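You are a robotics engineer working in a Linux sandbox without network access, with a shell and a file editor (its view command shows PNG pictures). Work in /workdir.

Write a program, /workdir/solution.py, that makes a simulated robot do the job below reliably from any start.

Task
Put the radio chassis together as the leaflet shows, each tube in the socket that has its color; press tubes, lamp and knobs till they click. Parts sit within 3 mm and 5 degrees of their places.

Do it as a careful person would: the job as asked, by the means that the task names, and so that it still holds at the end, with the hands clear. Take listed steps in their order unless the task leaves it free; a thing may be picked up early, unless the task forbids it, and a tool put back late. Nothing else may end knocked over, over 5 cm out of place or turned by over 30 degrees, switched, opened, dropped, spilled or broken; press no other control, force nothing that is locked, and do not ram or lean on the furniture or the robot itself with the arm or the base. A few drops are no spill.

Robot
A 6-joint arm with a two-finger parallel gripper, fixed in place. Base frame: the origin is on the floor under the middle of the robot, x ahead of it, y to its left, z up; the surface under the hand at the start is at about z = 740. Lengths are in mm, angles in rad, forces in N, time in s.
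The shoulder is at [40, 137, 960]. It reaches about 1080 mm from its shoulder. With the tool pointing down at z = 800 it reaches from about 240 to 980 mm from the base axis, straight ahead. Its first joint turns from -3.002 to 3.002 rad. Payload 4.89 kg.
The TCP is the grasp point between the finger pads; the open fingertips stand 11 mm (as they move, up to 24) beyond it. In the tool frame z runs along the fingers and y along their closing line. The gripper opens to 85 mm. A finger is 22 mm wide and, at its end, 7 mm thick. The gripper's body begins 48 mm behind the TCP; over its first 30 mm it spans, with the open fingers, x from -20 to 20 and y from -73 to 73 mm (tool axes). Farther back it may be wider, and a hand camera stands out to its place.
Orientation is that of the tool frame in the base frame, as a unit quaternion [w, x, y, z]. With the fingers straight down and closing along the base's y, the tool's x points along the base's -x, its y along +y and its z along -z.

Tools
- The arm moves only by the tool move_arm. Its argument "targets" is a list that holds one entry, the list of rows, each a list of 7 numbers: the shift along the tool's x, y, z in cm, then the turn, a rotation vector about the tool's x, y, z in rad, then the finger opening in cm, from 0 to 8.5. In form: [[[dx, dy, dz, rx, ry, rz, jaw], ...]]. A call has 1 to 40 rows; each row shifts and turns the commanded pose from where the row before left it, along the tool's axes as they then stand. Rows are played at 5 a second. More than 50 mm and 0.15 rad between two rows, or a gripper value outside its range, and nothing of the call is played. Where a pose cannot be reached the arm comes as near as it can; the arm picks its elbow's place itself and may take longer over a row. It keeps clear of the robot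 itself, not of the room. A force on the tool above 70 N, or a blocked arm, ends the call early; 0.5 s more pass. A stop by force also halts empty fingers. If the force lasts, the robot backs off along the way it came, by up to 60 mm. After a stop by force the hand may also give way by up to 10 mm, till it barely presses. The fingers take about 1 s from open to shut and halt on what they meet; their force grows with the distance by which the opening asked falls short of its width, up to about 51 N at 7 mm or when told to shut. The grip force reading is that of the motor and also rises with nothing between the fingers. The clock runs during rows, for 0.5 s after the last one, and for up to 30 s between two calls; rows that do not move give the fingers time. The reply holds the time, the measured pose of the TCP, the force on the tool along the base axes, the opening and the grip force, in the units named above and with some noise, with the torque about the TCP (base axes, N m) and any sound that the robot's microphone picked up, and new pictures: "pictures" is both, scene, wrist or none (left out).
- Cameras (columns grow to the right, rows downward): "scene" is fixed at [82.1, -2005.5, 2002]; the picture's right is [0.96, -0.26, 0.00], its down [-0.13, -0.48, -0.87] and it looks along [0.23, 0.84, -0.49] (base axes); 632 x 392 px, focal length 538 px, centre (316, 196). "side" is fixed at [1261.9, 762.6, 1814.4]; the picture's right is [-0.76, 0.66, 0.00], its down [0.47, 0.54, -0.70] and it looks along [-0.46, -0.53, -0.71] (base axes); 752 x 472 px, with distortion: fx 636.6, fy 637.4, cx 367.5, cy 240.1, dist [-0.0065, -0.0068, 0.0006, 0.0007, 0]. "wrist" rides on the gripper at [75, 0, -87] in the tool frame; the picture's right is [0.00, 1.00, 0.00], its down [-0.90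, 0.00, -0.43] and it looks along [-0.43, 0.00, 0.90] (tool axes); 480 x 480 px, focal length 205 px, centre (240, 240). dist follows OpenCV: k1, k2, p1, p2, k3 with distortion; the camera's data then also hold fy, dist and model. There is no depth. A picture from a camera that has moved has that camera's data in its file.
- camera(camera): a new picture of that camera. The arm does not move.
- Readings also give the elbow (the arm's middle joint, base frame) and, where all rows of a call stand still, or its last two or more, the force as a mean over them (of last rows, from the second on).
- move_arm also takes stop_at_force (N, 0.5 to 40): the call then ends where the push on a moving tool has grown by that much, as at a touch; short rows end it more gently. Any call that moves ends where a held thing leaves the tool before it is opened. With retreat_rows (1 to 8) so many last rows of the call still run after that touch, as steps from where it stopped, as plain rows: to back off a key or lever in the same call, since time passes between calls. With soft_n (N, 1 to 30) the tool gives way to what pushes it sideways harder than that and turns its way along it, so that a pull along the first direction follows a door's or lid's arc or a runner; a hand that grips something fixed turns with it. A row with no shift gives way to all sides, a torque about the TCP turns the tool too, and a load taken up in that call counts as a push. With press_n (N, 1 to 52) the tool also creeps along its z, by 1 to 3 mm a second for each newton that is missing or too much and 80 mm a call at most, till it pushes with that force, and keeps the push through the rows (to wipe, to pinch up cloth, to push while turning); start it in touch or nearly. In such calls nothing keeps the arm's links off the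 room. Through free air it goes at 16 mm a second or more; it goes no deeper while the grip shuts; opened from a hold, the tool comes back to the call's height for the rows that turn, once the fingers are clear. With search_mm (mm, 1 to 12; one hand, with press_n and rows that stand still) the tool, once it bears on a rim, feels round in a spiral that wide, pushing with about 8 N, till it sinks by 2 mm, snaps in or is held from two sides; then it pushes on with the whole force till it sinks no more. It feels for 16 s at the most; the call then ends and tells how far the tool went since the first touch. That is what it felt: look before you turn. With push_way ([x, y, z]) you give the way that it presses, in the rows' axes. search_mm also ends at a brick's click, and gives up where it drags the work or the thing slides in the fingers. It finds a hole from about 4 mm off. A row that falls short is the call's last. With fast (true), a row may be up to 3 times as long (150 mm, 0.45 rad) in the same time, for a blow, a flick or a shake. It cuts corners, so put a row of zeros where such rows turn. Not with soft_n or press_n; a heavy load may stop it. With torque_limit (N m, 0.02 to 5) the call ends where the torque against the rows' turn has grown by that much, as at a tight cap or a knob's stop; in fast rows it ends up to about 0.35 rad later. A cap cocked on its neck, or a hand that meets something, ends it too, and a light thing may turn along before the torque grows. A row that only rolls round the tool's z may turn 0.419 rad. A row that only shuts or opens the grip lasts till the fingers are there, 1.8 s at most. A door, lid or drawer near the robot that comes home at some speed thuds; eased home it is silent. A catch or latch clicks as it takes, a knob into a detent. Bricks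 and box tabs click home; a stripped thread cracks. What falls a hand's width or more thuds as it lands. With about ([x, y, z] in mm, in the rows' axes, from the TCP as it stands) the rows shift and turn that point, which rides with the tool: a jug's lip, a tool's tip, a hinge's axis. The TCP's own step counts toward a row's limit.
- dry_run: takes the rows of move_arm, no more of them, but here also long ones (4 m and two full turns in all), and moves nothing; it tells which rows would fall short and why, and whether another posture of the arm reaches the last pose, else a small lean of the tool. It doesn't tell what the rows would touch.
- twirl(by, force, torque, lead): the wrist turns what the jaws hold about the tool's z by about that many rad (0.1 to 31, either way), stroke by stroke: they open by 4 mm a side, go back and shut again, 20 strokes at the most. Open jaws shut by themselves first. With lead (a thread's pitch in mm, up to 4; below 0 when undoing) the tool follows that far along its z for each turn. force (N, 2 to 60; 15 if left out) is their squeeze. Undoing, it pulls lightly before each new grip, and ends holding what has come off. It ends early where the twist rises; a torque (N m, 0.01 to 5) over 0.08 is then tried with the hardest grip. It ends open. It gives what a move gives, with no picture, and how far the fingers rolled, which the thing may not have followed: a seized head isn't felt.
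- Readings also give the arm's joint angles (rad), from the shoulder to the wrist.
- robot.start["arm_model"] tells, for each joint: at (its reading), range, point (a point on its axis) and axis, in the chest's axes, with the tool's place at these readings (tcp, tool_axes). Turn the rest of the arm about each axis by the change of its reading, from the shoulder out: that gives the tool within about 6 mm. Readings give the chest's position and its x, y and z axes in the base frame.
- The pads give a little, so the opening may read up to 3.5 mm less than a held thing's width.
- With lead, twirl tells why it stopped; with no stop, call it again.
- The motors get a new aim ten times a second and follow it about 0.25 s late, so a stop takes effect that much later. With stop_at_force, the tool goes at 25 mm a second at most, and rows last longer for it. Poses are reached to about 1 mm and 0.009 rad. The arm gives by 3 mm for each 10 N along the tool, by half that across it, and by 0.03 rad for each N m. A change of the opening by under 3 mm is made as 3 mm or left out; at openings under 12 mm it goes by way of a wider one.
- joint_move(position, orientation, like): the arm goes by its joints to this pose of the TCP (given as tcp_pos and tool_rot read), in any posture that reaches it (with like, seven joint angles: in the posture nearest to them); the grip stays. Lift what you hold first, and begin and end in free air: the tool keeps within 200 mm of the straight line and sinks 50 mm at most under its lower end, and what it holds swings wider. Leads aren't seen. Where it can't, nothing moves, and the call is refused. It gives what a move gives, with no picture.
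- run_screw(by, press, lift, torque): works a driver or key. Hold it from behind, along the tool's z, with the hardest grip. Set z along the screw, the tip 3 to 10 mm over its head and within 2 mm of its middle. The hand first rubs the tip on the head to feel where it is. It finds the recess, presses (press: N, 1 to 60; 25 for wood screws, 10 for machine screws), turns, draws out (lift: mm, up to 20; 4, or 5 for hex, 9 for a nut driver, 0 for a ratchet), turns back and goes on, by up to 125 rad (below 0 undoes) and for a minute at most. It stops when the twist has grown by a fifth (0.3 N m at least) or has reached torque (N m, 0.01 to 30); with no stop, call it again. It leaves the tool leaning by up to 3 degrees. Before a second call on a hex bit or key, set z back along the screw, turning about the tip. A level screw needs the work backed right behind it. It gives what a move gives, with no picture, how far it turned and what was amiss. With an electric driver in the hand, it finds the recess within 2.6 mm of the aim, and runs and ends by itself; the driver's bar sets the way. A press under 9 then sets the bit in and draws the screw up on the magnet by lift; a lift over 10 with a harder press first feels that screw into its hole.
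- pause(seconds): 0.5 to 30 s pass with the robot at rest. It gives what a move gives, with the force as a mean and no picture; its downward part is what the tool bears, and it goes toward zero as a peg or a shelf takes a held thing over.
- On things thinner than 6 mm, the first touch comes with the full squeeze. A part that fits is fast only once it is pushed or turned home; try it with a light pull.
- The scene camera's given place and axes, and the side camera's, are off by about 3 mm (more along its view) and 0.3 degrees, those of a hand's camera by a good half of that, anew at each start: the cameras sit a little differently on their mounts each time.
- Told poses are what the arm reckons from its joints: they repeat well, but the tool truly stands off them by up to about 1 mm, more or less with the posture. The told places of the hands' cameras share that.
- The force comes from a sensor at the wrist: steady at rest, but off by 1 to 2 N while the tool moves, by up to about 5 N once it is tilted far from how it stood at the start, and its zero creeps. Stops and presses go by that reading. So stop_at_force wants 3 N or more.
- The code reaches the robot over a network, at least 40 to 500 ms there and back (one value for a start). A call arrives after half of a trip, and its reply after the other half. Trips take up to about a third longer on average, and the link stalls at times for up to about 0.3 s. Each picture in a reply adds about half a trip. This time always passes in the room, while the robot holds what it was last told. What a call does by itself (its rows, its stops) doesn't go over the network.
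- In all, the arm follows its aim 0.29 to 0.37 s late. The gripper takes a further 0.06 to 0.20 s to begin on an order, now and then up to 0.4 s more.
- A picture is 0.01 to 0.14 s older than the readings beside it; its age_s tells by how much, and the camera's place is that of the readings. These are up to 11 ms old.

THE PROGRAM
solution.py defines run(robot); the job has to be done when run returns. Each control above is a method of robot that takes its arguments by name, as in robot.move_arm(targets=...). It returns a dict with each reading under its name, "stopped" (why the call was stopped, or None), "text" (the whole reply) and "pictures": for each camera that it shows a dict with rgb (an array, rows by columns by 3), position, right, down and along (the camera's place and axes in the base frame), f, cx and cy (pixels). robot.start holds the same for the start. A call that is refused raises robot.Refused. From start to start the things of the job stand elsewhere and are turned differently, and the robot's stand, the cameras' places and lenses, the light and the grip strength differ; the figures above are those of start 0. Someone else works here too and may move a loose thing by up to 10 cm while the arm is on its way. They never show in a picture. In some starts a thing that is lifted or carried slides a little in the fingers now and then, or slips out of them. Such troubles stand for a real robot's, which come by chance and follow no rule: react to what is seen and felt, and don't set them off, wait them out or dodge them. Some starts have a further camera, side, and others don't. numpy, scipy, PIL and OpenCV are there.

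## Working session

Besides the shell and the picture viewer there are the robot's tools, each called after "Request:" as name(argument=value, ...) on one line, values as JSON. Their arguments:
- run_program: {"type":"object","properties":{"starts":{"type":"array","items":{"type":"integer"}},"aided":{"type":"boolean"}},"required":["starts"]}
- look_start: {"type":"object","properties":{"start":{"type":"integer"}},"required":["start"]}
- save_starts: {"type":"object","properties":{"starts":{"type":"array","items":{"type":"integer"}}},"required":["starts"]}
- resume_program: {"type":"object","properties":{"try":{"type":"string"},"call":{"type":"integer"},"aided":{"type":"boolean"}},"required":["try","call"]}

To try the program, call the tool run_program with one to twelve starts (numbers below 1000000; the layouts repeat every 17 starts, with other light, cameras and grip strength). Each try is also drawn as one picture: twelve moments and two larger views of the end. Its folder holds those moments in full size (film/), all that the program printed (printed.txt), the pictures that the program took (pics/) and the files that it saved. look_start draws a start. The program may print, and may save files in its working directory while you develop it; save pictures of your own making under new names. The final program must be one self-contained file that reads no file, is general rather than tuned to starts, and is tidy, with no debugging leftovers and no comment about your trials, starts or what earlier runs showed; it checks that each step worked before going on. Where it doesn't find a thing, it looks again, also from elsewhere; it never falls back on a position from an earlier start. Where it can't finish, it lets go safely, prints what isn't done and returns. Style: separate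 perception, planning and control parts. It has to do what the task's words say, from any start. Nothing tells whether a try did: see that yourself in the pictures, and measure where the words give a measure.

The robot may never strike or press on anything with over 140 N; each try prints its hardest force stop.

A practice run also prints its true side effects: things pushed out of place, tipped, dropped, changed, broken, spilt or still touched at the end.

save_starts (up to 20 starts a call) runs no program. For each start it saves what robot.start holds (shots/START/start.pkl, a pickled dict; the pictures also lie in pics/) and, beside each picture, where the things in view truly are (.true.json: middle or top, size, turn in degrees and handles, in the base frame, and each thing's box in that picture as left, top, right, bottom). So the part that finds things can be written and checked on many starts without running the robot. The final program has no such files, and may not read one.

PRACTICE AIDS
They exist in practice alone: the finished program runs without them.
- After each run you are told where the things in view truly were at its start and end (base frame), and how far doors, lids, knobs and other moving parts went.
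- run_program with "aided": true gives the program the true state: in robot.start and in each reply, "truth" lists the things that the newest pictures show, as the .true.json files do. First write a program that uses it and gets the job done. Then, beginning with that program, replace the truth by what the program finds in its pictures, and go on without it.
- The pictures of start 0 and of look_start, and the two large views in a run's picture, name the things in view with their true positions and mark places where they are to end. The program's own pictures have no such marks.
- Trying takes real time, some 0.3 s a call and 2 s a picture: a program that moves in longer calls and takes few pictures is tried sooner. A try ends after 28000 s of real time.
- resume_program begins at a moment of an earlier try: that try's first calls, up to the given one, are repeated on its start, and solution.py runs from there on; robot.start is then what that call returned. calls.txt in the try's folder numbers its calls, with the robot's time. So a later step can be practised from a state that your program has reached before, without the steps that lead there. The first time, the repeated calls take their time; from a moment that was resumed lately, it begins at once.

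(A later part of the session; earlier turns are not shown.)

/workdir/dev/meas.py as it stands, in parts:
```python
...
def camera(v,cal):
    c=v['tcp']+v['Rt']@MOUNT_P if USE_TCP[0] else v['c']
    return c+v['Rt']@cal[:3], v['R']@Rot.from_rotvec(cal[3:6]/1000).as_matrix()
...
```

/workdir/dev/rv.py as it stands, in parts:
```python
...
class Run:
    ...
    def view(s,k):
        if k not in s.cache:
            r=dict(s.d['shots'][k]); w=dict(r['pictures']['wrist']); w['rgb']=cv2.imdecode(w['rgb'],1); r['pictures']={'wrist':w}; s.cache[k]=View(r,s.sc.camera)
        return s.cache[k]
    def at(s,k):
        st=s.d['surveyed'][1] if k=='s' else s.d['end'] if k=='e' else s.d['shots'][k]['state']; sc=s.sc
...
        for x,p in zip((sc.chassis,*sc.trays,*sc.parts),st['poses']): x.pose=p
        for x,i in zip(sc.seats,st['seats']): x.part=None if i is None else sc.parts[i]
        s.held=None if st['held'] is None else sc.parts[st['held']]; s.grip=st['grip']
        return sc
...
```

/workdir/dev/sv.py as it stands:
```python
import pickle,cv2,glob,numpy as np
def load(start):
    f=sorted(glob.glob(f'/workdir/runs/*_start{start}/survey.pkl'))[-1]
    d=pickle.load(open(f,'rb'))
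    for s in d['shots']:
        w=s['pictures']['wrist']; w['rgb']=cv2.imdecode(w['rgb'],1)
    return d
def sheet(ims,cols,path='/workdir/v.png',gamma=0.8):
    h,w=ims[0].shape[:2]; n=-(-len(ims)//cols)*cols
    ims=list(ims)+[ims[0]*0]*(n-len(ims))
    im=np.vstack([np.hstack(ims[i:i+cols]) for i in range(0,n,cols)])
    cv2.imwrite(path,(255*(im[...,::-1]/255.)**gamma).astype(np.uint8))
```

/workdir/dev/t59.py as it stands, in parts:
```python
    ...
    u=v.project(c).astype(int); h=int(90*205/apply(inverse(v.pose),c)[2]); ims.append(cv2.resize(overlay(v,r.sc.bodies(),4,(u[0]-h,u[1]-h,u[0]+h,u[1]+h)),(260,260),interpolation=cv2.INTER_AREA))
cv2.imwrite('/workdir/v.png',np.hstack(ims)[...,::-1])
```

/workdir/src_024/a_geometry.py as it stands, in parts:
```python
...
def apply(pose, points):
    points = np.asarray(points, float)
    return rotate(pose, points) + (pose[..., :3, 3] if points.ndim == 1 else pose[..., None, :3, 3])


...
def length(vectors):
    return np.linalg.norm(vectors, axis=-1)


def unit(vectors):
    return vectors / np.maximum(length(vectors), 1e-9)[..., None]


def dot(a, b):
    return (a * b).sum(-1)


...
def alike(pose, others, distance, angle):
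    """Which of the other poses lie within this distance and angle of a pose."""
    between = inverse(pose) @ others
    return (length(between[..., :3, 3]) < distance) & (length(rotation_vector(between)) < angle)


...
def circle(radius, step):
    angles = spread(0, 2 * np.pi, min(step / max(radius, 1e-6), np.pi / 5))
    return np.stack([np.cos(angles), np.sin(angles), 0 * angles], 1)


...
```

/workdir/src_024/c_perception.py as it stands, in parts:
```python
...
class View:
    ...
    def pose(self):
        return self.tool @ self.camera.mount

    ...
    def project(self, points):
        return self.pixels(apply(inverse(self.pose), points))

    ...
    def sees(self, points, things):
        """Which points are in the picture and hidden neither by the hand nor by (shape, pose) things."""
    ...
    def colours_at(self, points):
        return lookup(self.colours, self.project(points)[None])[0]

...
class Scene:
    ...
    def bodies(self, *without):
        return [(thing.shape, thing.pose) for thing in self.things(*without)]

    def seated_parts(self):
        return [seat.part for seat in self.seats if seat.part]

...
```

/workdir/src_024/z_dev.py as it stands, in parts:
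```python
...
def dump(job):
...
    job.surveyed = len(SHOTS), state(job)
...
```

View /workdir/runs/024_start3025/film.png

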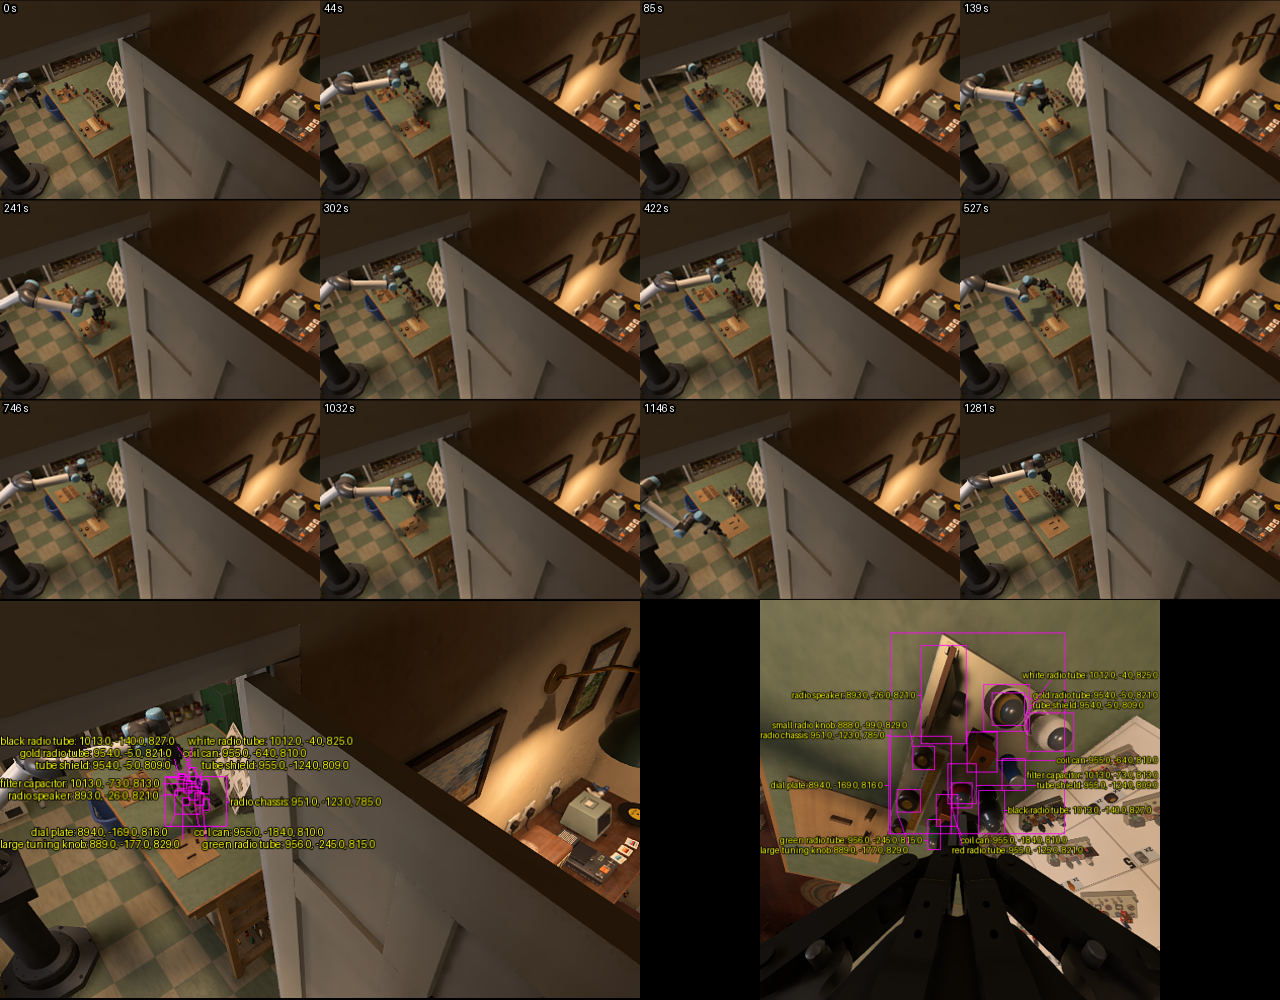

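```bash
cd /workdir && ls runs/024_start3025/pics | grep png | tail -32 | tr '\n' ' '; cat > dev/mon.py <<'EOF'
"""mon.py run first last [cols]: montage of the program's wrist pictures"""
import sys,glob,cv2,numpy as np
run,a,b=sys.argv[1],int(sys.argv[2]),int(sys.argv[3]); cols=int(sys.argv[4]) if len(sys.argv)>4 else 4
fs=[f for f in sorted(glob.glob(f'/workdir/runs/{run}/pics/*wrist.png')) if a<=int(f.split('/')[-1].split('_')[0])<=b]
s=1280//cols; ims=[]
for f in fs:
    im=cv2.resize(cv2.imread(f),(s,s),interpolation=cv2.INTER_AREA); im=(255*(im/255)**0.7).astype(np.uint8)
    cv2.putText(im,f.split('/')[-1][:3],(4,18),0,0.6,(0,255,255),2); ims.append(im)
while len(ims)%cols: ims.append(np.zeros((s,s,3),np.uint8))
cv2.imwrite('/workdir/v.png',np.vstack([np.hstack(ims[i:i+cols]) for i in range(0,len(ims),cols)]))
EOF
```

```text
312_wrist.png 313_wrist.png 317_wrist.png 318_wrist.png 319_wrist.png 321_wrist.png 325_wrist.png 335_wrist.png 344_wrist.png 345_wrist.png 347_wrist.png 352_wrist.png 360_wrist.png 369_wrist.png 370_wrist.png 372_wrist.png 377_wrist.png 380_wrist.png 381_wrist.png 382_wrist.png 383_wrist.png 384_wrist.png 385_wrist.png 386_wrist.png 388_wrist.png 389_wrist.png 394_wrist.png 395_wrist.png 403_wrist.png 412_wrist.png 413_wrist.png 415_wrist.png 
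```

```bash
cd /workdir && ls runs/024_start3025/pics | grep png | tail -22 | tr '\n' ' '; python dev/mon.py 024_start3025 369 430 5
```

```text
347_wrist.png 352_wrist.png 360_wrist.png 369_wrist.png 370_wrist.png 372_wrist.png 377_wrist.png 380_wrist.png 381_wrist.png 382_wrist.png 383_wrist.png 384_wrist.png 385_wrist.png 386_wrist.png 388_wrist.png 389_wrist.png 394_wrist.png 395_wrist.png 403_wrist.png 412_wrist.png 413_wrist.png 415_wrist.png 
```

View /workdir/v.png

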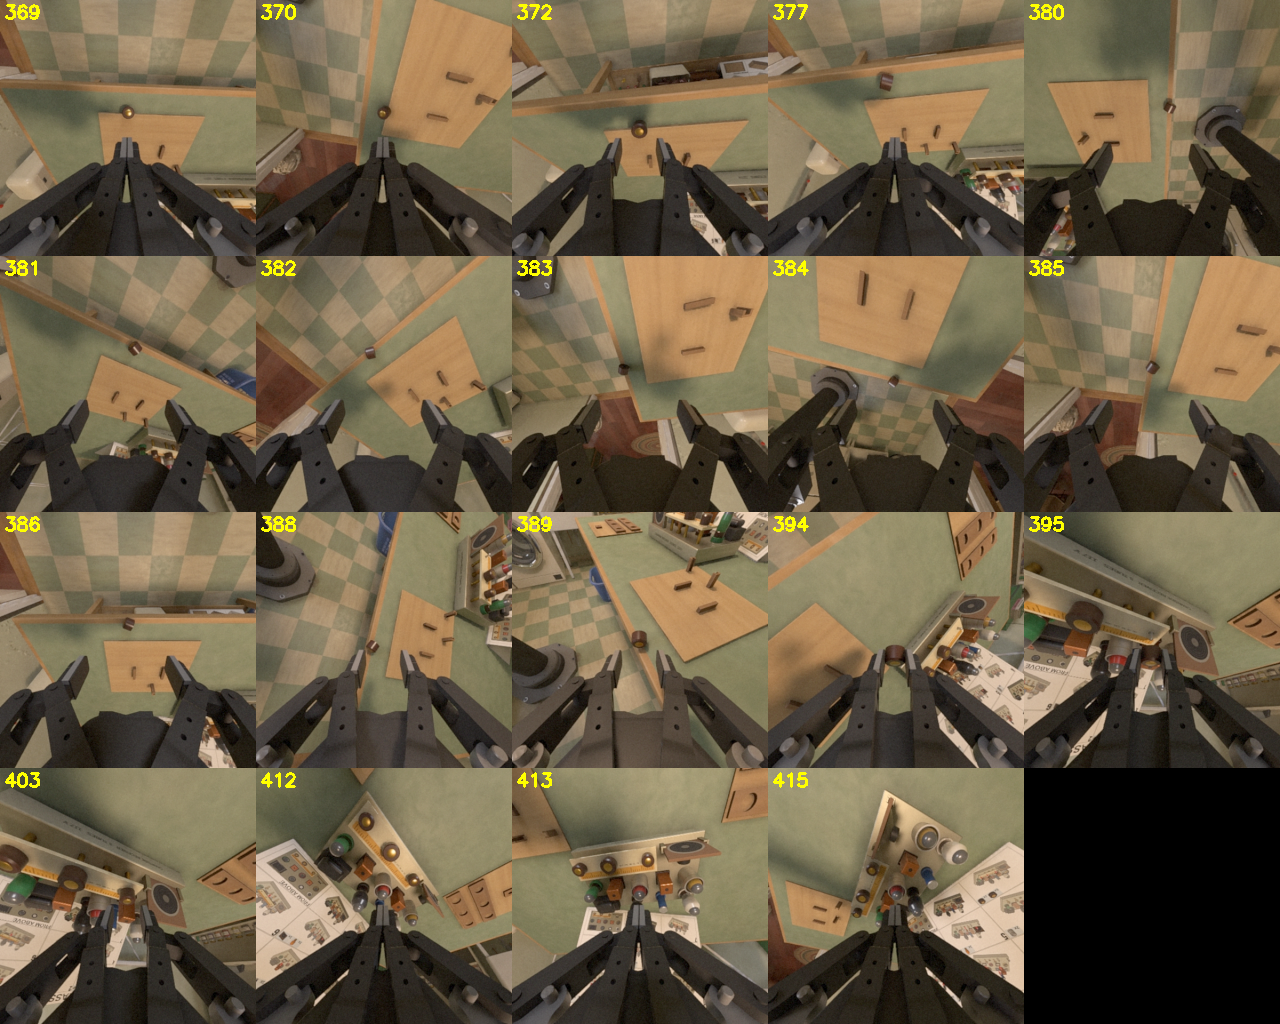

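Request:
run_program(starts=[3010,3011,3013,3015])

```text
start 3010: the program ran to its end; ended at 2379 s after 610 calls; force stops 0; side effects: none; picture: runs/025_start3010/film.png
truly, at the start (base frame, mm): radio chassis middle [788.0, -166.0, 785.0], turned -95.0 degrees; tube shield middle [509.0, 223.0, 775.0], turned 50.0 degrees; coil can middle [706.0, -525.0, 776.0], turned 63.0 degrees; tube shield middle [507.0, 100.0, 775.0], turned 147.0 degrees; coil can middle [639.0, -607.0, 754.0], turned 26.0 degrees; filter capacitor middle [572.0, 122.0, 779.0], turned 107.0 degrees; radio speaker middle [686.0, -397.0, 788.0], turned -90.0 degrees; dial plate middle [610.0, -455.0, 760.0], turned -90.0 degrees; gold radio tube middle [763.0, 209.0, 755.0], turned -12.0 degrees; red radio tube middle [685.0, 213.0, 785.0], turned -90.0 degrees; green radio tube middle [685.0, 57.0, 779.0], turned -90.0 degrees; white radio tube middle [791.0, 103.0, 758.0], turned 139.0 degrees; black radio tube middle [615.0, 213.0, 791.0], turned -90.0 degrees; dial lamp middle [501.0, 12.0, 747.0], turned 180.0 degrees; small radio knob middle [495.0, -541.0, 752.0], turned 155.0 degrees; large tuning knob middle [538.0, -358.0, 755.0], turned -76.0 degrees
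truly, at the end (base frame, mm): radio chassis middle [788.0, -166.0, 785.0], turned -95.0 degrees; tube shield middle [793.0, -168.0, 809.0], turned 18.0 degrees; coil can middle [786.0, -228.0, 810.0], turned 85.0 degrees; tube shield middle [803.0, -49.0, 809.0], turned 136.0 degrees; coil can middle [798.0, -108.0, 810.0], turned 174.0 degrees; filter capacitor middle [855.0, -121.0, 813.0], turned 99.0 degrees; radio speaker middle [740.0, -64.0, 821.0], turned -95.0 degrees; dial plate middle [727.0, -206.0, 816.0], turned -95.0 degrees; gold radio tube middle [803.0, -49.0, 821.0], turned -115.0 degrees; red radio tube middle [792.0, -168.0, 821.0], turned -151.0 degrees; green radio tube middle [781.0, -288.0, 815.0], turned -130.0 degrees; white radio tube middle [861.0, -54.0, 825.0], turned -41.0 degrees; black radio tube middle [848.0, -189.0, 827.0], turned -118.0 degrees; dial lamp middle [731.0, -173.0, 795.0], turned -98.0 degrees; small radio knob middle [715.0, -276.0, 829.0], turned 140.0 degrees; large tuning knob middle [721.0, -214.0, 829.0], turned -89.0 degrees
large knob: it does not go in
large knob: it does not go in
large knob: it does not go in
large knob: it does not go in
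large knob: it does not go in
large knob: it does not sit in its place
The radio is put together.

start 3011: the program ran to its end; ended at 1238 s after 357 calls; force stops 0; side effects: none; picture: runs/025_start3011/film.png
truly, at the start (base frame, mm): radio chassis middle [780.0, -161.0, 785.0], turned -95.0 degrees; tube shield middle [513.0, 257.0, 772.0], turned 11.0 degrees; coil can middle [682.0, -483.0, 776.0], turned -90.0 degrees; tube shield middle [508.0, 183.0, 775.0], turned -9.0 degrees; coil can middle [682.0, -545.0, 776.0], turned -90.0 degrees; filter capacitor middle [615.0, 57.0, 779.0], turned -90.0 degrees; radio speaker middle [686.0, -397.0, 788.0], turned -90.0 degrees; dial plate middle [610.0, -455.0, 760.0], turned -90.0 degrees; gold radio tube middle [615.0, 135.0, 785.0], turned -90.0 degrees; red radio tube middle [734.0, 71.0, 754.0], turned -7.0 degrees; green radio tube middle [685.0, 57.0, 779.0], turned -90.0 degrees; white radio tube middle [746.0, 152.0, 757.0], turned -17.0 degrees; black radio tube middle [615.0, 213.0, 791.0], turned -90.0 degrees; dial lamp middle [528.0, 29.0, 753.0], turned -179.0 degrees; small radio knob middle [537.0, -511.0, 755.0], turned 105.0 degrees; large tuning knob middle [500.0, -388.0, 754.0], turned 73.0 degrees
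truly, at the end (base frame, mm): radio chassis middle [780.0, -161.0, 785.0], turned -95.0 degrees; tube shield middle [795.0, -44.0, 809.0], turned -23.0 degrees; coil can middle [789.0, -103.0, 810.0], turned -5.0 degrees; tube shield middle [784.0, -163.0, 809.0], turned -35.0 degrees; coil can middle [778.0, -222.0, 810.0], turned -5.0 degrees; filter capacitor middle [847.0, -117.0, 813.0], turned -96.0 degrees; radio speaker middle [732.0, -58.0, 821.0], turned -95.0 degrees; dial plate middle [718.0, -201.0, 816.0], turned -95.0 degrees; gold radio tube middle [795.0, -43.0, 821.0], turned -100.0 degrees; red radio tube middle [784.0, -163.0, 821.0], turned -103.0 degrees; green radio tube middle [772.0, -282.0, 815.0], turned -129.0 degrees; white radio tube middle [852.0, -49.0, 825.0], turned 112.0 degrees; black radio tube middle [840.0, -184.0, 827.0], turned -119.0 degrees; small radio knob middle [719.0, -131.0, 829.0], turned 120.0 degrees; large tuning knob middle [712.0, -209.0, 829.0], turned 41.0 degrees; small radio knob middle [706.0, -270.0, 829.0], turned -26.0 degrees
The radio is put together.

start 3013: the program ran to its end; ended at 1408 s after 376 calls; force stops 0; side effects: none; picture: runs/025_start3013/film.png
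truly, at the start (base frame, mm): radio chassis middle [857.0, -102.0, 785.0], turned -94.0 degrees; tube shield middle [597.0, 293.0, 775.0], turned 44.0 degrees; coil can middle [735.0, -451.0, 776.0], turned -14.0 degrees; tube shield middle [588.0, 77.0, 775.0], turned 81.0 degrees; coil can middle [574.0, -432.0, 776.0], turned -28.0 degrees; filter capacitor middle [665.0, 107.0, 779.0], turned -90.0 degrees; radio speaker middle [736.0, -347.0, 788.0], turned -90.0 degrees; dial plate middle [660.0, -405.0, 760.0], turned -90.0 degrees; gold radio tube middle [665.0, 185.0, 785.0], turned -90.0 degrees; red radio tube middle [735.0, 263.0, 785.0], turned -90.0 degrees; green radio tube middle [827.0, 174.0, 753.0], turned 143.0 degrees; white radio tube middle [847.0, 111.0, 758.0], turned 150.0 degrees; black radio tube middle [665.0, 263.0, 791.0], turned -90.0 degrees; dial lamp middle [559.0, 189.0, 753.0], turned -52.0 degrees; small radio knob middle [637.0, -530.0, 752.0], turned -2.0 degrees; large tuning knob middle [596.0, -284.0, 754.0], turned 107.0 degrees
truly, at the end (base frame, mm): radio chassis middle [857.0, -102.0, 785.0], turned -94.0 degrees; tube shield middle [861.0, -105.0, 809.0], turned 21.0 degrees; coil can middle [866.0, -45.0, 810.0], turned 86.0 degrees; tube shield middle [870.0, 15.0, 809.0], turned 69.0 degrees; coil can middle [856.0, -165.0, 810.0], turned -4.0 degrees; filter capacitor middle [923.0, -57.0, 813.0], turned -92.0 degrees; radio speaker middle [807.0, -1.0, 821.0], turned -94.0 degrees; dial plate middle [796.0, -145.0, 816.0], turned -94.0 degrees; gold radio tube middle [869.0, 15.0, 821.0], turned -98.0 degrees; red radio tube middle [861.0, -105.0, 821.0], turned -111.0 degrees; green radio tube middle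 [852.0, -224.0, 815.0], turned 106.0 degrees; white radio tube middle [927.0, 11.0, 825.0], turned 159.0 degrees; black radio tube middle [917.0, -125.0, 827.0], turned -120.0 degrees; small radio knob middle [786.0, -214.0, 829.0], turned 65.0 degrees; large tuning knob middle [790.0, -152.0, 829.0], turned 164.0 degrees; small radio knob middle [796.0, -74.0, 829.0], turned 169.0 degrees
The radio is put together.

start 3015: the program ran to its end; ended at 1423 s after 378 calls; force stops 0; side effects: none; picture: runs/025_start3015/film.png
truly, at the start (base frame, mm): radio chassis middle [896.0, -63.0, 785.0], turned -90.0 degrees; tube shield middle [610.0, 361.0, 772.0], turned 109.0 degrees; coil can middle [782.0, -383.0, 776.0], turned -90.0 degrees; tube shield middle [608.0, 204.0, 775.0], turned 18.0 degrees; coil can middle [793.0, -457.0, 776.0], turned 26.0 degrees; filter capacitor middle [665.0, 231.0, 779.0], turned 179.0 degrees; radio speaker middle [786.0, -297.0, 788.0], turned -90.0 degrees; dial plate middle [710.0, -355.0, 760.0], turned -90.0 degrees; gold radio tube middle [887.0, 330.0, 755.0], turned -171.0 degrees; red radio tube middle [785.0, 313.0, 785.0], turned -90.0 degrees; green radio tube middle [845.0, 255.0, 755.0], turned 50.0 degrees; white radio tube middle [785.0, 235.0, 789.0], turned -90.0 degrees; black radio tube middle [715.0, 313.0, 791.0], turned -90.0 degrees; dial lamp middle [589.0, 272.0, 747.0], turned 169.0 degrees; small radio knob middle [647.0, -231.0, 752.0], turned -33.0 degrees; large tuning knob middle [631.0, -379.0, 755.0], turned 176.0 degrees
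truly, at the end (base frame, mm): radio chassis middle [896.0, -63.0, 785.0], turned -90.0 degrees; tube shield middle [902.0, 55.0, 809.0], turned 76.0 degrees; coil can middle [901.0, -6.0, 810.0], turned -1.0 degrees; tube shield middle [899.0, -65.0, 809.0], turned -16.0 degrees; coil can middle [899.0, -125.0, 810.0], turned 89.0 degrees; filter capacitor middle [959.0, -14.0, 813.0], turned 65.0 degrees; radio speaker middle [839.0, 35.0, 822.0], turned -90.0 degrees; dial plate middle [838.0, -109.0, 816.0], turned -90.0 degrees; gold radio tube middle [901.0, 55.0, 821.0], turned -4.0 degrees; red radio tube middle [900.0, -65.0, 821.0], turned -98.0 degrees; green radio tube middle [899.0, -185.0, 815.0], turned 156.0 degrees; white radio tube middle [959.0, 54.0, 825.0], turned 149.0 degrees; black radio tube middle [958.0, -82.0, 827.0], turned 136.0 degrees; dial lamp middle [840.0, -75.0, 795.0], turned 9.0 degrees; small radio knob middle [832.0, -179.0, 829.0], turned 37.0 degrees; large tuning knob middle [833.0, -117.0, 829.0], turned -168.0 degrees
small knob: it is no longer where it was
The radio is put together.
```

```bash
cd /workdir; ls runs/025_start3010/pics | grep png | tail -125 | tr '\n' ' ' | sed 's/_wrist.png//g'; echo; sed -n '1,5p' runs/025_start3010/calls.txt
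```

```text
325 330 331 335 336 337 339 343 353 354 355 357 358 362 364 365 368 369 370 372 376 383 389 399 401 402 404 405 409 416 423 424 434 436 437 439 443 444 453 463 464 466 467 471 477 479 485 495 497 498 501 502 506 513 514 521 532 534 535 537 538 542 550 557 567 569 570 572 577 578 579 588 589 590 591 592 593 594 595 596 597 598 600 601 602 603 604 605 606 607 608 609 610 611 612 613 614 615 616 617 618 619 620 621 622 623 624 625 627 628 631 632 636 637 640 641 642 644 645 649 650 659 671 672 673 
1 7.4 s move_arm
2 10.9 s move_arm
3 14.4 s move_arm
4 17.9 s move_arm
5 21.1 s move_arm
```

View /workdir/runs/025_start3010/film.png

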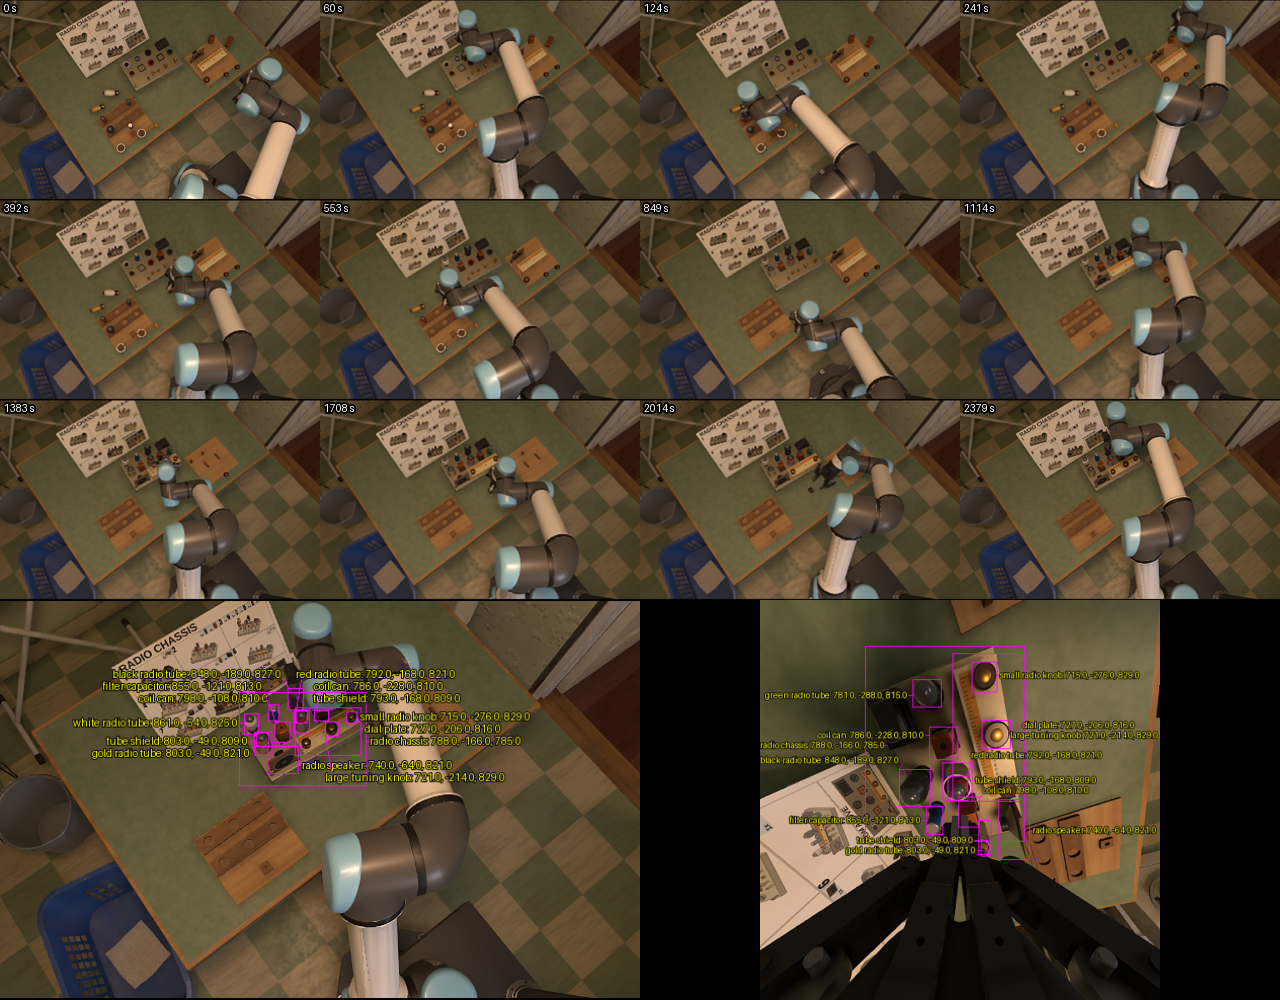

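```bash
cd /workdir && python dev/mon.py 025_start3010 353 444 5
```

```text
(no output)
```

View /workdir/v.png

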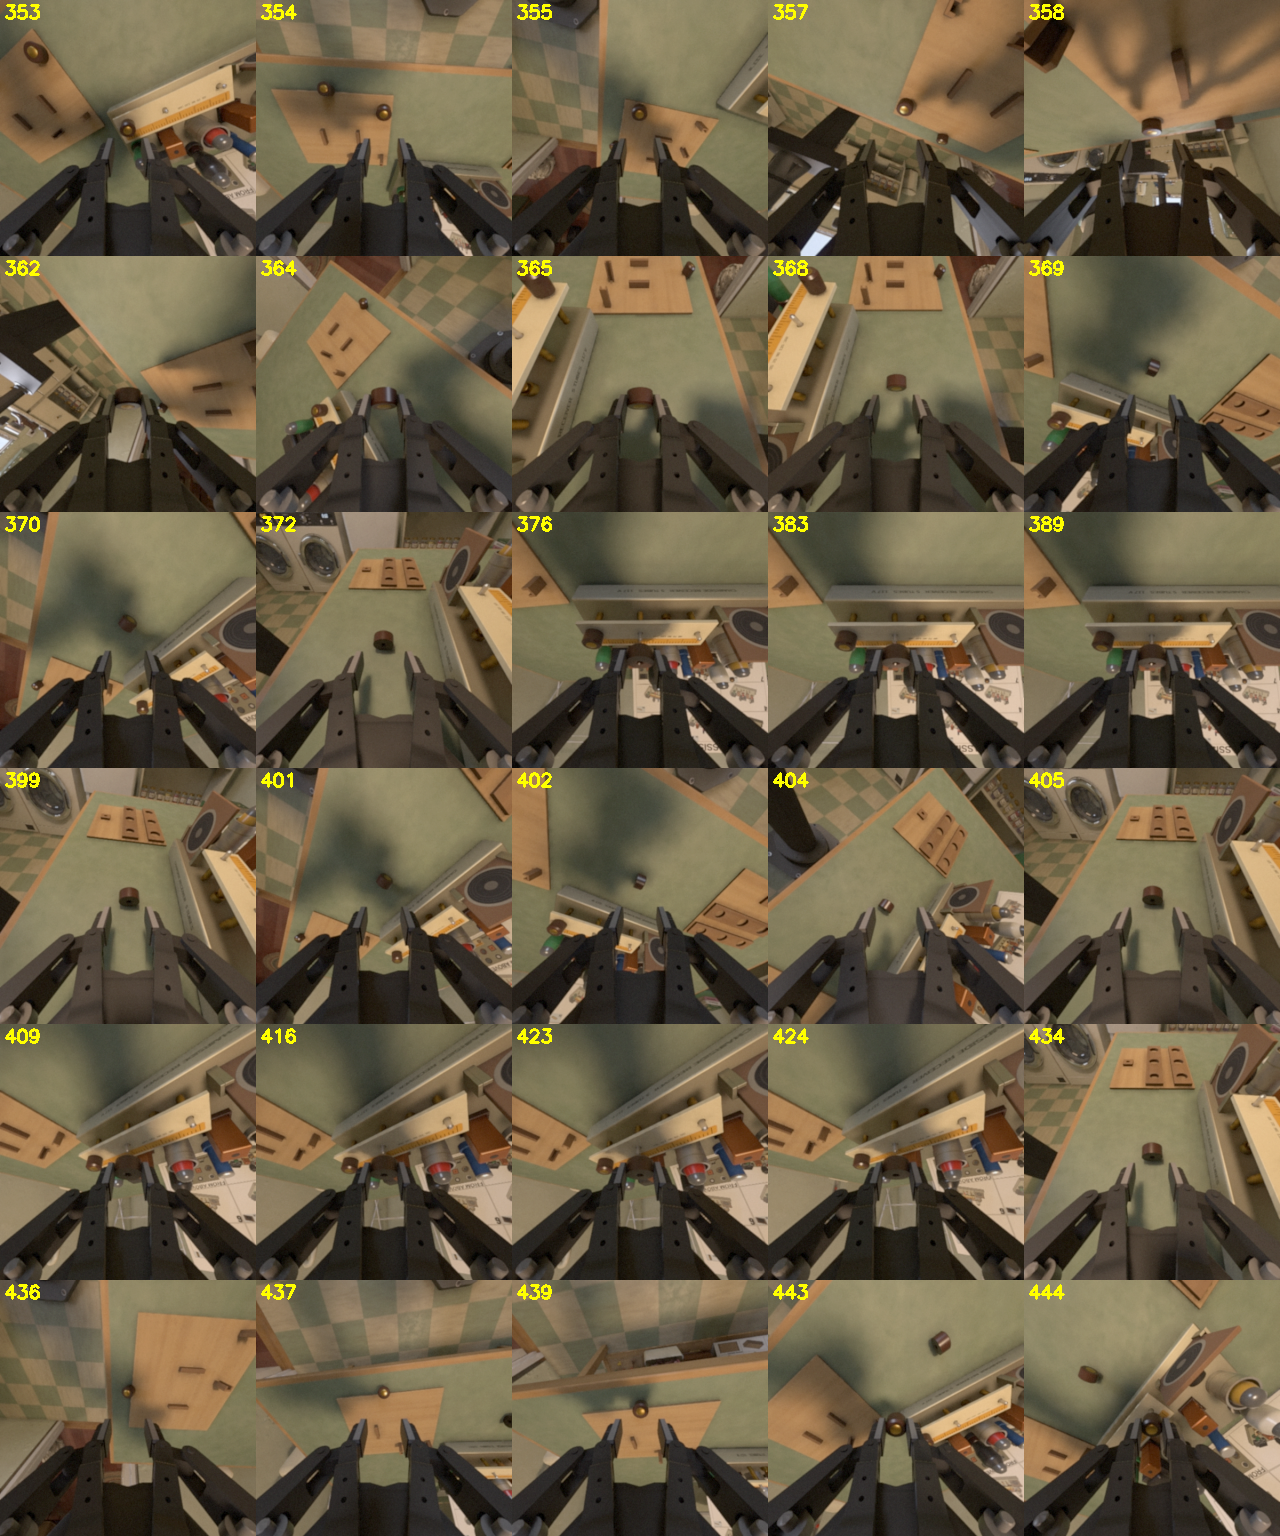

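```bash
cd /workdir && cat dev/rv.py; cat src/z_dev.py; ls runs/025_start3010/pics | head -8; cat runs/025_start3010/pics/354_wrist.json; ls runs/*/views.pkl | wc -l; ls dev; cat dev/t69.py
```

```text
"""helpers for recorded runs"""
from lib import *
import lib
LOG=[]; lib.report=LOG.append
CLAR={518:.7,308:.77,324:.85,329:.85,333:.9}
class Run:
    def __init__(s,name):
        s.dir=sorted(glob.glob(f'/workdir/runs/{name}' if '_' in str(name) else f'/workdir/runs/*_start{name}'))[-1]
        s.d=d=pickle.load(open(s.dir+'/views.pkl','rb')); s.start=d['start']; s.sc=Scene(s.start); s.cache={}; s.n=len(d['shots'])
        s.sc.camera.learn_light([s.view(k) for k in range(9)])
    def view(s,k):
        if k not in s.cache:
            r=dict(s.d['shots'][k]); w=dict(r['pictures']['wrist']); w['rgb']=cv2.imdecode(w['rgb'],1); r['pictures']={'wrist':w}; s.cache[k]=View(r,s.sc.camera)
        return s.cache[k]
    def at(s,k):
        st=s.d['surveyed'][1] if k=='s' else s.d['end'] if k=='e' else s.d['shots'][k]['state']; sc=s.sc
        sc.camera.mount=st['mount'].copy(); sc.camera.clarity=st.get('clarity',CLAR.get(int(s.dir.split('start')[-1]),1.0)); sc.floor=st['floor']; sc.leaflet.pose=st.get('leaflet')
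        for x,p in zip((sc.chassis,*sc.trays,*sc.parts),st['poses']): x.pose=p
        for x,i in zip(sc.seats,st['seats']): x.part=None if i is None else sc.parts[i]
        s.held=None if st['held'] is None else sc.parts[st['held']]; s.grip=st['grip']
        return sc
    def part(s,name,i=0): return [p for p in s.sc.parts if name in p.name][i]
    def crop(s,k,c,half=60,px=300,model=True,after=1):
        sc=s.at(min(k+after,s.n-1)); v=s.view(k); u=v.project(c).astype(int); h=int(min(230,half*205/apply(inverse(v.pose),c)[2]))
        return cv2.resize(overlay(v,sc.bodies() if model else [],4,(u[0]-h,u[1]-h,u[0]+h,u[1]+h)),(px,px),interpolation=cv2.INTER_AREA)


import pickle, time, resource
LOGFILE = None
ONLY = None
SHOTS = []
def report(text):
    if LOGFILE: print(text, file=LOGFILE, flush=True)
def describe(part):
    if part.pose is None: return 'none'
    z = part.pose[:3, 2]
    return f'{np.round(part.middle, 1)} tilt {np.degrees(angle_between(z, UP)):.1f} az {np.degrees(np.arctan2(z[1], z[0])):.0f} yaw {np.degrees(np.arctan2(part.pose[1, 0], part.pose[0, 0])):.1f}'
def change(part, a, b, axes=np.eye(4)):
    R = axes[:3, :3]; b = part.spun_like(b, a)
    return f'foot {np.round((b[:3, 3] - a[:3, 3]) @ R, 1)} deg {np.round(np.degrees(rotation_vector(b @ inverse(a)) @ R), 1)}'
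CALLS = [0]
def trace(arm, goal, options):
    CALLS[0] += 1; r = arm.reply
    extra = [l for l in r['text'].split('\n') if l.split(':')[0] not in ('t', 'tcp_pos', 'tool_rot', 'contact_force', 'moment', 'gripper_width', 'gripper_force', 'joint angles', 'elbow', 'chest position', 'chest axes', "joints allow a turn about the tool's z of", 'mean force') and 'picture' not in l]
    report(f"    #{CALLS[0]} t{r['t']:.0f} {np.round(r['tcp_pos'], 1)} e{np.round(arm.pose[:3, 3] - goal[:3, 3], 1)} r{length(rotation_vector(inverse(goal) @ arm.pose)):.3f} F{arm.force} w{arm.width} g{r['gripper_force']} {' '.join(options)} {' '.join(extra)[:200]}")
def state(job):
    s = job.scene
    return dict(clarity=s.camera.clarity, mount=s.camera.mount.copy(), floor=s.floor, leaflet=s.leaflet.pose, poses=[x.pose for x in (s.chassis, *s.trays, *s.parts)], seats=[s.parts.index(x.part) if x.part else None for x in s.seats], held=s.parts.index(job.held) if job.held else None, grip=job.grip)
def keep(job, view):
    r = dict(job.arm.reply); w = dict(r['pictures']['wrist']); w['rgb'] = cv2.imencode('.png', w['rgb'])[1]; r['pictures'] = {'wrist': w}
    r['state'] = state(job); r['call'] = CALLS[0]; SHOTS.append(r); report(f'    view {len(SHOTS) - 1}')
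def dump(job):
    report(f'SURVEYED {len(SHOTS)} views, mount {(inverse(job.scene.camera.told) @ job.scene.camera.mount)[:3, 3]} floor {job.scene.floor:.1f} clarity {job.scene.camera.clarity:.2f}')
    job.surveyed = len(SHOTS), state(job)
DROPS = 0
def skip(seat): return (ONLY is not None and not any(n in seat.name for n in ONLY)) or (DROPS and seat.failures >= 4)
plain_line_up, DROPPED = Assembly.line_up, []
def line_up_with_drop(job, transfer):
    if DROPS and transfer.seat and job.held not in DROPPED:
        DROPPED.append(job.held); arm = job.arm; rng = np.random.default_rng(int(arm.reply['t'] * 100))
        route = job.planner.route(arm.aim, moved(transfer.place.tool, (transfer.seat.depth + HOVER) * UP), arm.width, job.held, job.grip)
        if route is not None and rng.random() < DROPS:
            k = max(2, int(len(route) * rng.uniform(0.25, 1)))
            if k > 30: arm.follow(route[:k - 30 + 1], rest=0); route, k = route[k - 30 + 1:], 29
            poses = np.array([arm.aim, *route[:k + 2]]); steps = inverse(poses[:-1]) @ poses[1:]
            rows = np.c_[steps[:, :3, 3] / 10, rotation_vector(steps), np.where(np.arange(len(steps)) >= k - 2, min(8.5, arm.width / 10 + 0.8), 0)]
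            arm.reply = arm.robot.move_arm(targets=[rows.tolist()]); trace(arm, poses[-1], {}); arm.aim = arm.pose
            report(f'DROP {job.held.name} at {k}/{len(route)} chassis frame {apply(inverse(job.scene.chassis.pose), arm.pose[:3, 3]).round()}')
            arm.slide(job.planner.raised(arm.aim, job.scene.floor + 170), 5); arm.set_fingers(0)
            raise Trouble('practice drop')
    return plain_line_up(job, transfer)
Assembly.line_up = line_up_with_drop
def plan_note(part, t):
    lean = lambda s: np.degrees(np.arccos(np.clip(-s.tool[2, 2], -1, 1)))
    report(f"PLAN {part.name} {describe(part)} lean {lean(t.pick):.0f}>{lean(t.place):.0f} {'seat' if t.seat else 'stage'} cost {t.cost:.1f} open {t.pick.opening:.0f} w {t.width:.0f}")
def run(robot):
    global LOGFILE
    LOGFILE = open('log.txt', 'w'); job = Assembly(robot); t = time.process_time()
    try:
        job.work()
        print('not done:', [seat.name for seat in job.scene.seats if not seat.done])
    finally:
        st = dict(robot.start); st.pop('truth', None); st['pictures'] = {'wrist': {k: v for k, v in st['pictures']['wrist'].items() if k != 'rgb'}}
        pickle.dump(dict(shots=SHOTS, start=st, surveyed=getattr(job, 'surveyed', None), end=state(job)), open('views.pkl', 'wb'))
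        print(f"calls {CALLS[0]} views {len(SHOTS)} t {job.arm.reply['t']:.0f} cpu {time.process_time() - t:.0f} mem {resource.getrusage(resource.RUSAGE_SELF).ru_maxrss // 1024}")
np.set_printoptions(suppress=True, linewidth=170, precision=2)
000_scene.json
000_scene.png
000_side.json
000_side.png
000_wrist.json
000_wrist.png
001_wrist.json
001_wrist.png
{"position": [438.5, -364.2, 956.8], "right": [-0.0594, 0.9982, 0.0056], "down": [0.8278, 0.0461, 0.559], "along": [0.5579, 0.0378, -0.8291], "f": 205.1, "cx": 240.0, "cy": 240.0, "age_s": 0.041}28
base.py
cal.pkl
cand0.pkl
cand1.pkl
chassis.json
chassis2.json
colours.pkl
crops.py
dev_err.pkl
dl.py
dry_sets.pkl
ed.py
geo.py
held.pkl
held.py
held2.pkl
hv.py
labels.pkl
lg.py
lib.py
m2.py
m3.py
m4.py
m_chassis.py
m_parts.py
meas.py
mk_held.py
mk_held2.py
mon.py
mont.py
o0.txt
o1.txt
o2.txt
plot.py
r0.pkl
r1.pkl
rv.py
scenes0.pkl
scenes1.pkl
sel.pkl
show.py
sm.py
sv.py
t1.py
t10.py
t11.py
t12.py
t13.py
t14.py
t15.py
t16.py
t17.py
t18.py
t19.py
t2.py
t20.py
t21.py
t22.py
t3.py
t30.py
t31.py
t32.py
t33.py
t34.py
t35.py
t36.py
t4.py
t40.py
t41.py
t42.py
t43.py
t44.py
t45.py
t46.py
t47.py
t48.py
t49.py
t5.py
t50.py
t51.py
t52.py
t53.py
t54.py
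t55.py
t56.py
t57.py
t58.py
t59.py
t6.py
t60.py
t61.py
t62.py
t63.py
t64.py
t65.py
t66.py
t67.py
t68.py
t69.py
t7.py
t70.py
t8.py
t9.py
"""survey replay under degradation: t69.py run:blur:noise ..."""
from t66 import *
def survey(name,b,n):
    r=Run(name); sc=Scene(r.start); N,st=r.d['surveyed']; V=[View(degraded(r,k,b,n),sc.camera) for k in range(min(N,30))]; N=len(V); LOG.clear()
    sc.camera.learn_light(V[:9]); ok=sc.find_anywhere(sc.chassis,V[:9]); sc.calibrate(V[:N-14]); sc.find_leaflet(V[:N-14])
    vol=sc.volume(sc.trays,V[:N-14],*TABLE_AREA,40)
    for tr in sc.trays:
        sc.find_fixture(tr,vol,V[:N-14])
    allf=sc.find_parts(V)
    for tr in sc.things(sc.chassis,*sc.parts): tr.pose=sc.fit_tray(tr,tr.pose,V).pose
    return r,sc,V,st,allf
if __name__=='__main__':
  for a in sys.argv[1:]:
    name,b,n=a.split(':'); t=time.time(); r,sc,V,st,allf=survey(name,float(b),float(n))
    print(a,'clarity %.2f'%sc.camera.clarity,allf,sc.leaflet.pose is not None,'%.0fs'%(time.time()-t),'floor %.1f'%sc.floor,'mount',(inverse(st['mount'])@sc.camera.mount)[:3,3],[l.split('[')[0][8:] for l in LOG if 'found' in l and float(l.split('[')[0].replace('none','').split()[-1])<0.75])
    print('  ',[l[9:].split(' deg')[0] for l in LOG if 'adjust' in l])
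    old=list(zip((sc.chassis,*sc.trays,*sc.parts),st['poses']))
    print('  ',[(x.name,round(float(d),1),x.middle.round()) for x,_ in old if x.pose is not None and (d:=min([length(x.middle-apply(p,x.shape.middle)) for y,p in old if y.name==x.name and p is not None]+[999]))>1.8],flush=True)
```

```bash
cd /workdir && python dev/mon.py 025_start3010 567 673 9
```

```text
(no output)
```

View /workdir/v.png

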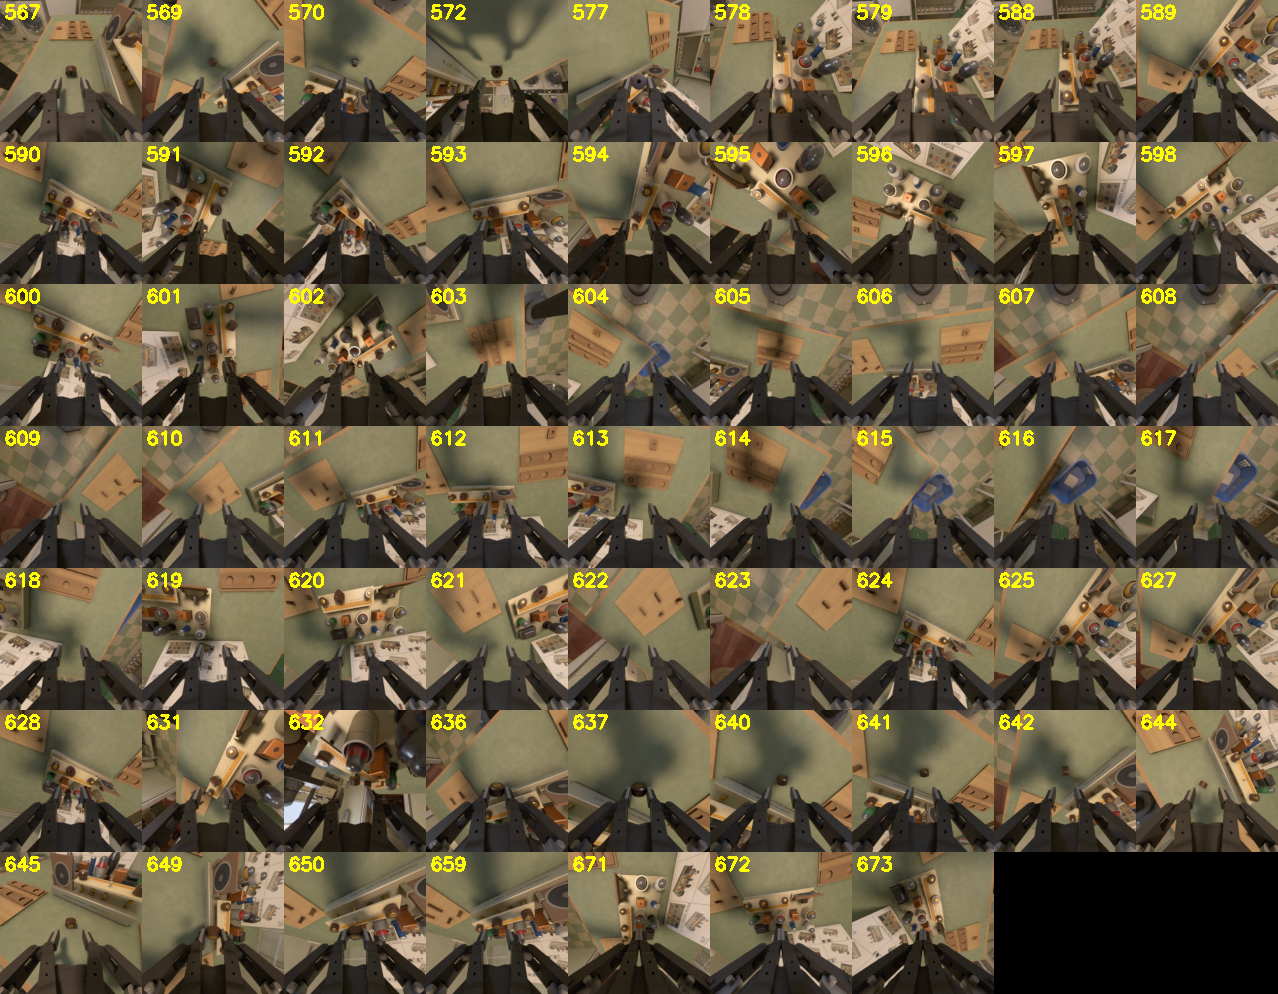

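```bash
cd /workdir/dev && cat lib.py | head -40; cat > t71.py <<'EOF'
"""colours at the ends of knobs in recorded runs"""
from rv import *
import os
rows=[]; crops=[]
for d in sorted(glob.glob('/workdir/runs/*/views.pkl')):
    name=d.split('/')[-2]
    try: r=Run(name)
    except Exception as e: print(name,e); continue
    if not r.d.get('surveyed'): continue
    N=r.d['surveyed'][0]; c=0
    for k in range(N,r.n-1):
        try: sc=r.at(k+1)
        except Exception as e: print(name,e); break
        poses_next={p:p.pose for p in sc.parts}; held_next=r.held
        sc=r.at(k)
        for p in sc.parts:
            if 'knob' not in p.name or p.pose is None or p is r.held or p is held_next or poses_next[p] is None: continue
            if not alike(p.pose,poses_next[p],3,0.5): continue
            cam=r.d['shots'][k]['pictures']['wrist']
            mid=p.middle; eye=np.array(cam['position'])
            if length(eye-mid)>270 or dot(unit(mid-eye),np.array(cam['along']))<0.93: continue
            v=r.view(k); pose=poses_next[p]; R=p.shape.solids[0].radii[0]
            for sign,z in ((1,17.6),(-1,0)):
                rings=[apply(pose,rad*circle(rad,1)+z*Z) for rad in (1.5,0.36*R,0.75*R)]
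                facing=sign*dot(pose[:3,2],unit(v.pose[:3,3]-rings[0][0]))
                if facing>0.25 and v.sees(rings[0],sc.bodies(p)).all():
                    cols=[np.median(v.colours_at(q),0) for q in rings]
                    u=v.project(apply(pose,z*Z)); h=int(22*205/length(eye-mid))
                    im=cv2.resize(cv2.getRectSubPix(v.rgb,(2*h,2*h),tuple(map(float,u))),(64,64))
                    rows.append(dict(run=name,k=k,name=p.name,i=sc.parts.index(p),sign=sign,facing=facing,dist=length(eye-mid),cols=np.array(cols),table=sc.camera.table_colour,up=pose[2,2],im=im,seated=p in sc.seated_parts())); c+=1
        r.cache.pop(k,None)
    print(name,c,flush=True)
pickle.dump(rows,open('knobends.pkl','wb'))
EOF
time python t71.py
```

```text
import glob,sys,pickle,time
sys.path.insert(0,'/workdir/dev')
for f in sorted(glob.glob('/workdir/src/[a-z]_*.py')): exec(compile(open(f).read(),f,'exec'))
from sv import load,sheet
np.set_printoptions(suppress=True,linewidth=170,precision=2)
STARTS=[102,103,104,122]+list(range(106,119))
def views_of(s):
    d=load(s); st=dict(d['start']); 
    w=dict(d['shots'][0]['pictures']['wrist']); T=frame(np.transpose(st['arm_model']['tool_axes']),st['tcp_pos'])@frame([[0,-0.9025,-0.4307],[1,0,0],[0,-0.4307,0.9025]],[75,0,-87.4])
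    w.update(right=T[:3,0],down=T[:3,1],along=T[:3,2],position=T[:3,3]); st['pictures']={'wrist':w}
    cam=Camera(st); return d,cam,[View(r,cam) for r in d['shots']]
def overlay(view,things,sc=3,crop=None,others=(),gain=1.4):
    im=cv2.resize(np.clip(view.rgb*float(gain),0,255).astype(np.uint8),None,fx=sc,fy=sc,interpolation=cv2.INTER_CUBIC)
    for i,(sh,T) in enumerate(things):
        P,_=visible_outline(sh,T,view,list(things[:i])+list(things[i+1:])+list(others))
        for u,v in (view.project(apply(T,P))+.5)*sc-.5: cv2.circle(im,(int(round(u)),int(round(v))),1 if sc>3 else 0,(0,255,255),-1)
    if crop is not None:
        im=cv2.copyMakeBorder(im,*[300*sc]*4,cv2.BORDER_CONSTANT); l,t,r,b=[int((c+300)*sc) for c in crop]; im=im[t:b,l:r]
    return im
def closeups(views,things,c,n=4,half=55,px=260,others=()):
    vs=sorted([v for v in views if v.sees(c[None],[])[0] and v.frames(v.project(c),25)],key=lambda v:length(v.pose[:3,3]-c))[:n]; out=[]
    for v in vs:
        u=v.project(c); h=int(min(200,half*205/apply(inverse(v.pose),c)[2])); u=u.astype(int)
        out.append(cv2.resize(overlay(v,things,4,(u[0]-h,u[1]-h,u[0]+h,u[1]+h),others),(px,px),interpolation=cv2.INTER_AREA))
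    return out+[np.zeros((px,px,3),np.uint8)]*(n-len(out))
011_start102 15
012_start205 36
012_start207 9
012_start212 0
013_start207 3
013_start209 18
013_start212 12
013_start213 12
014_start306 3
014_start308 15
014_start309 15
014_start310 0
015_start324 0
015_start329 25
015_start333 36
015_start337 40
019_start413 34
019_start417 20
019_start419 16
019_start424 21
020_start513 15
020_start517 16
020_start518 0
020_start522 29
023_start11 18
023_start2015 12
023_start2019 15
023_start518 14
real	0m26.244s
user	0m23.869s
sys	0m1.580s
```

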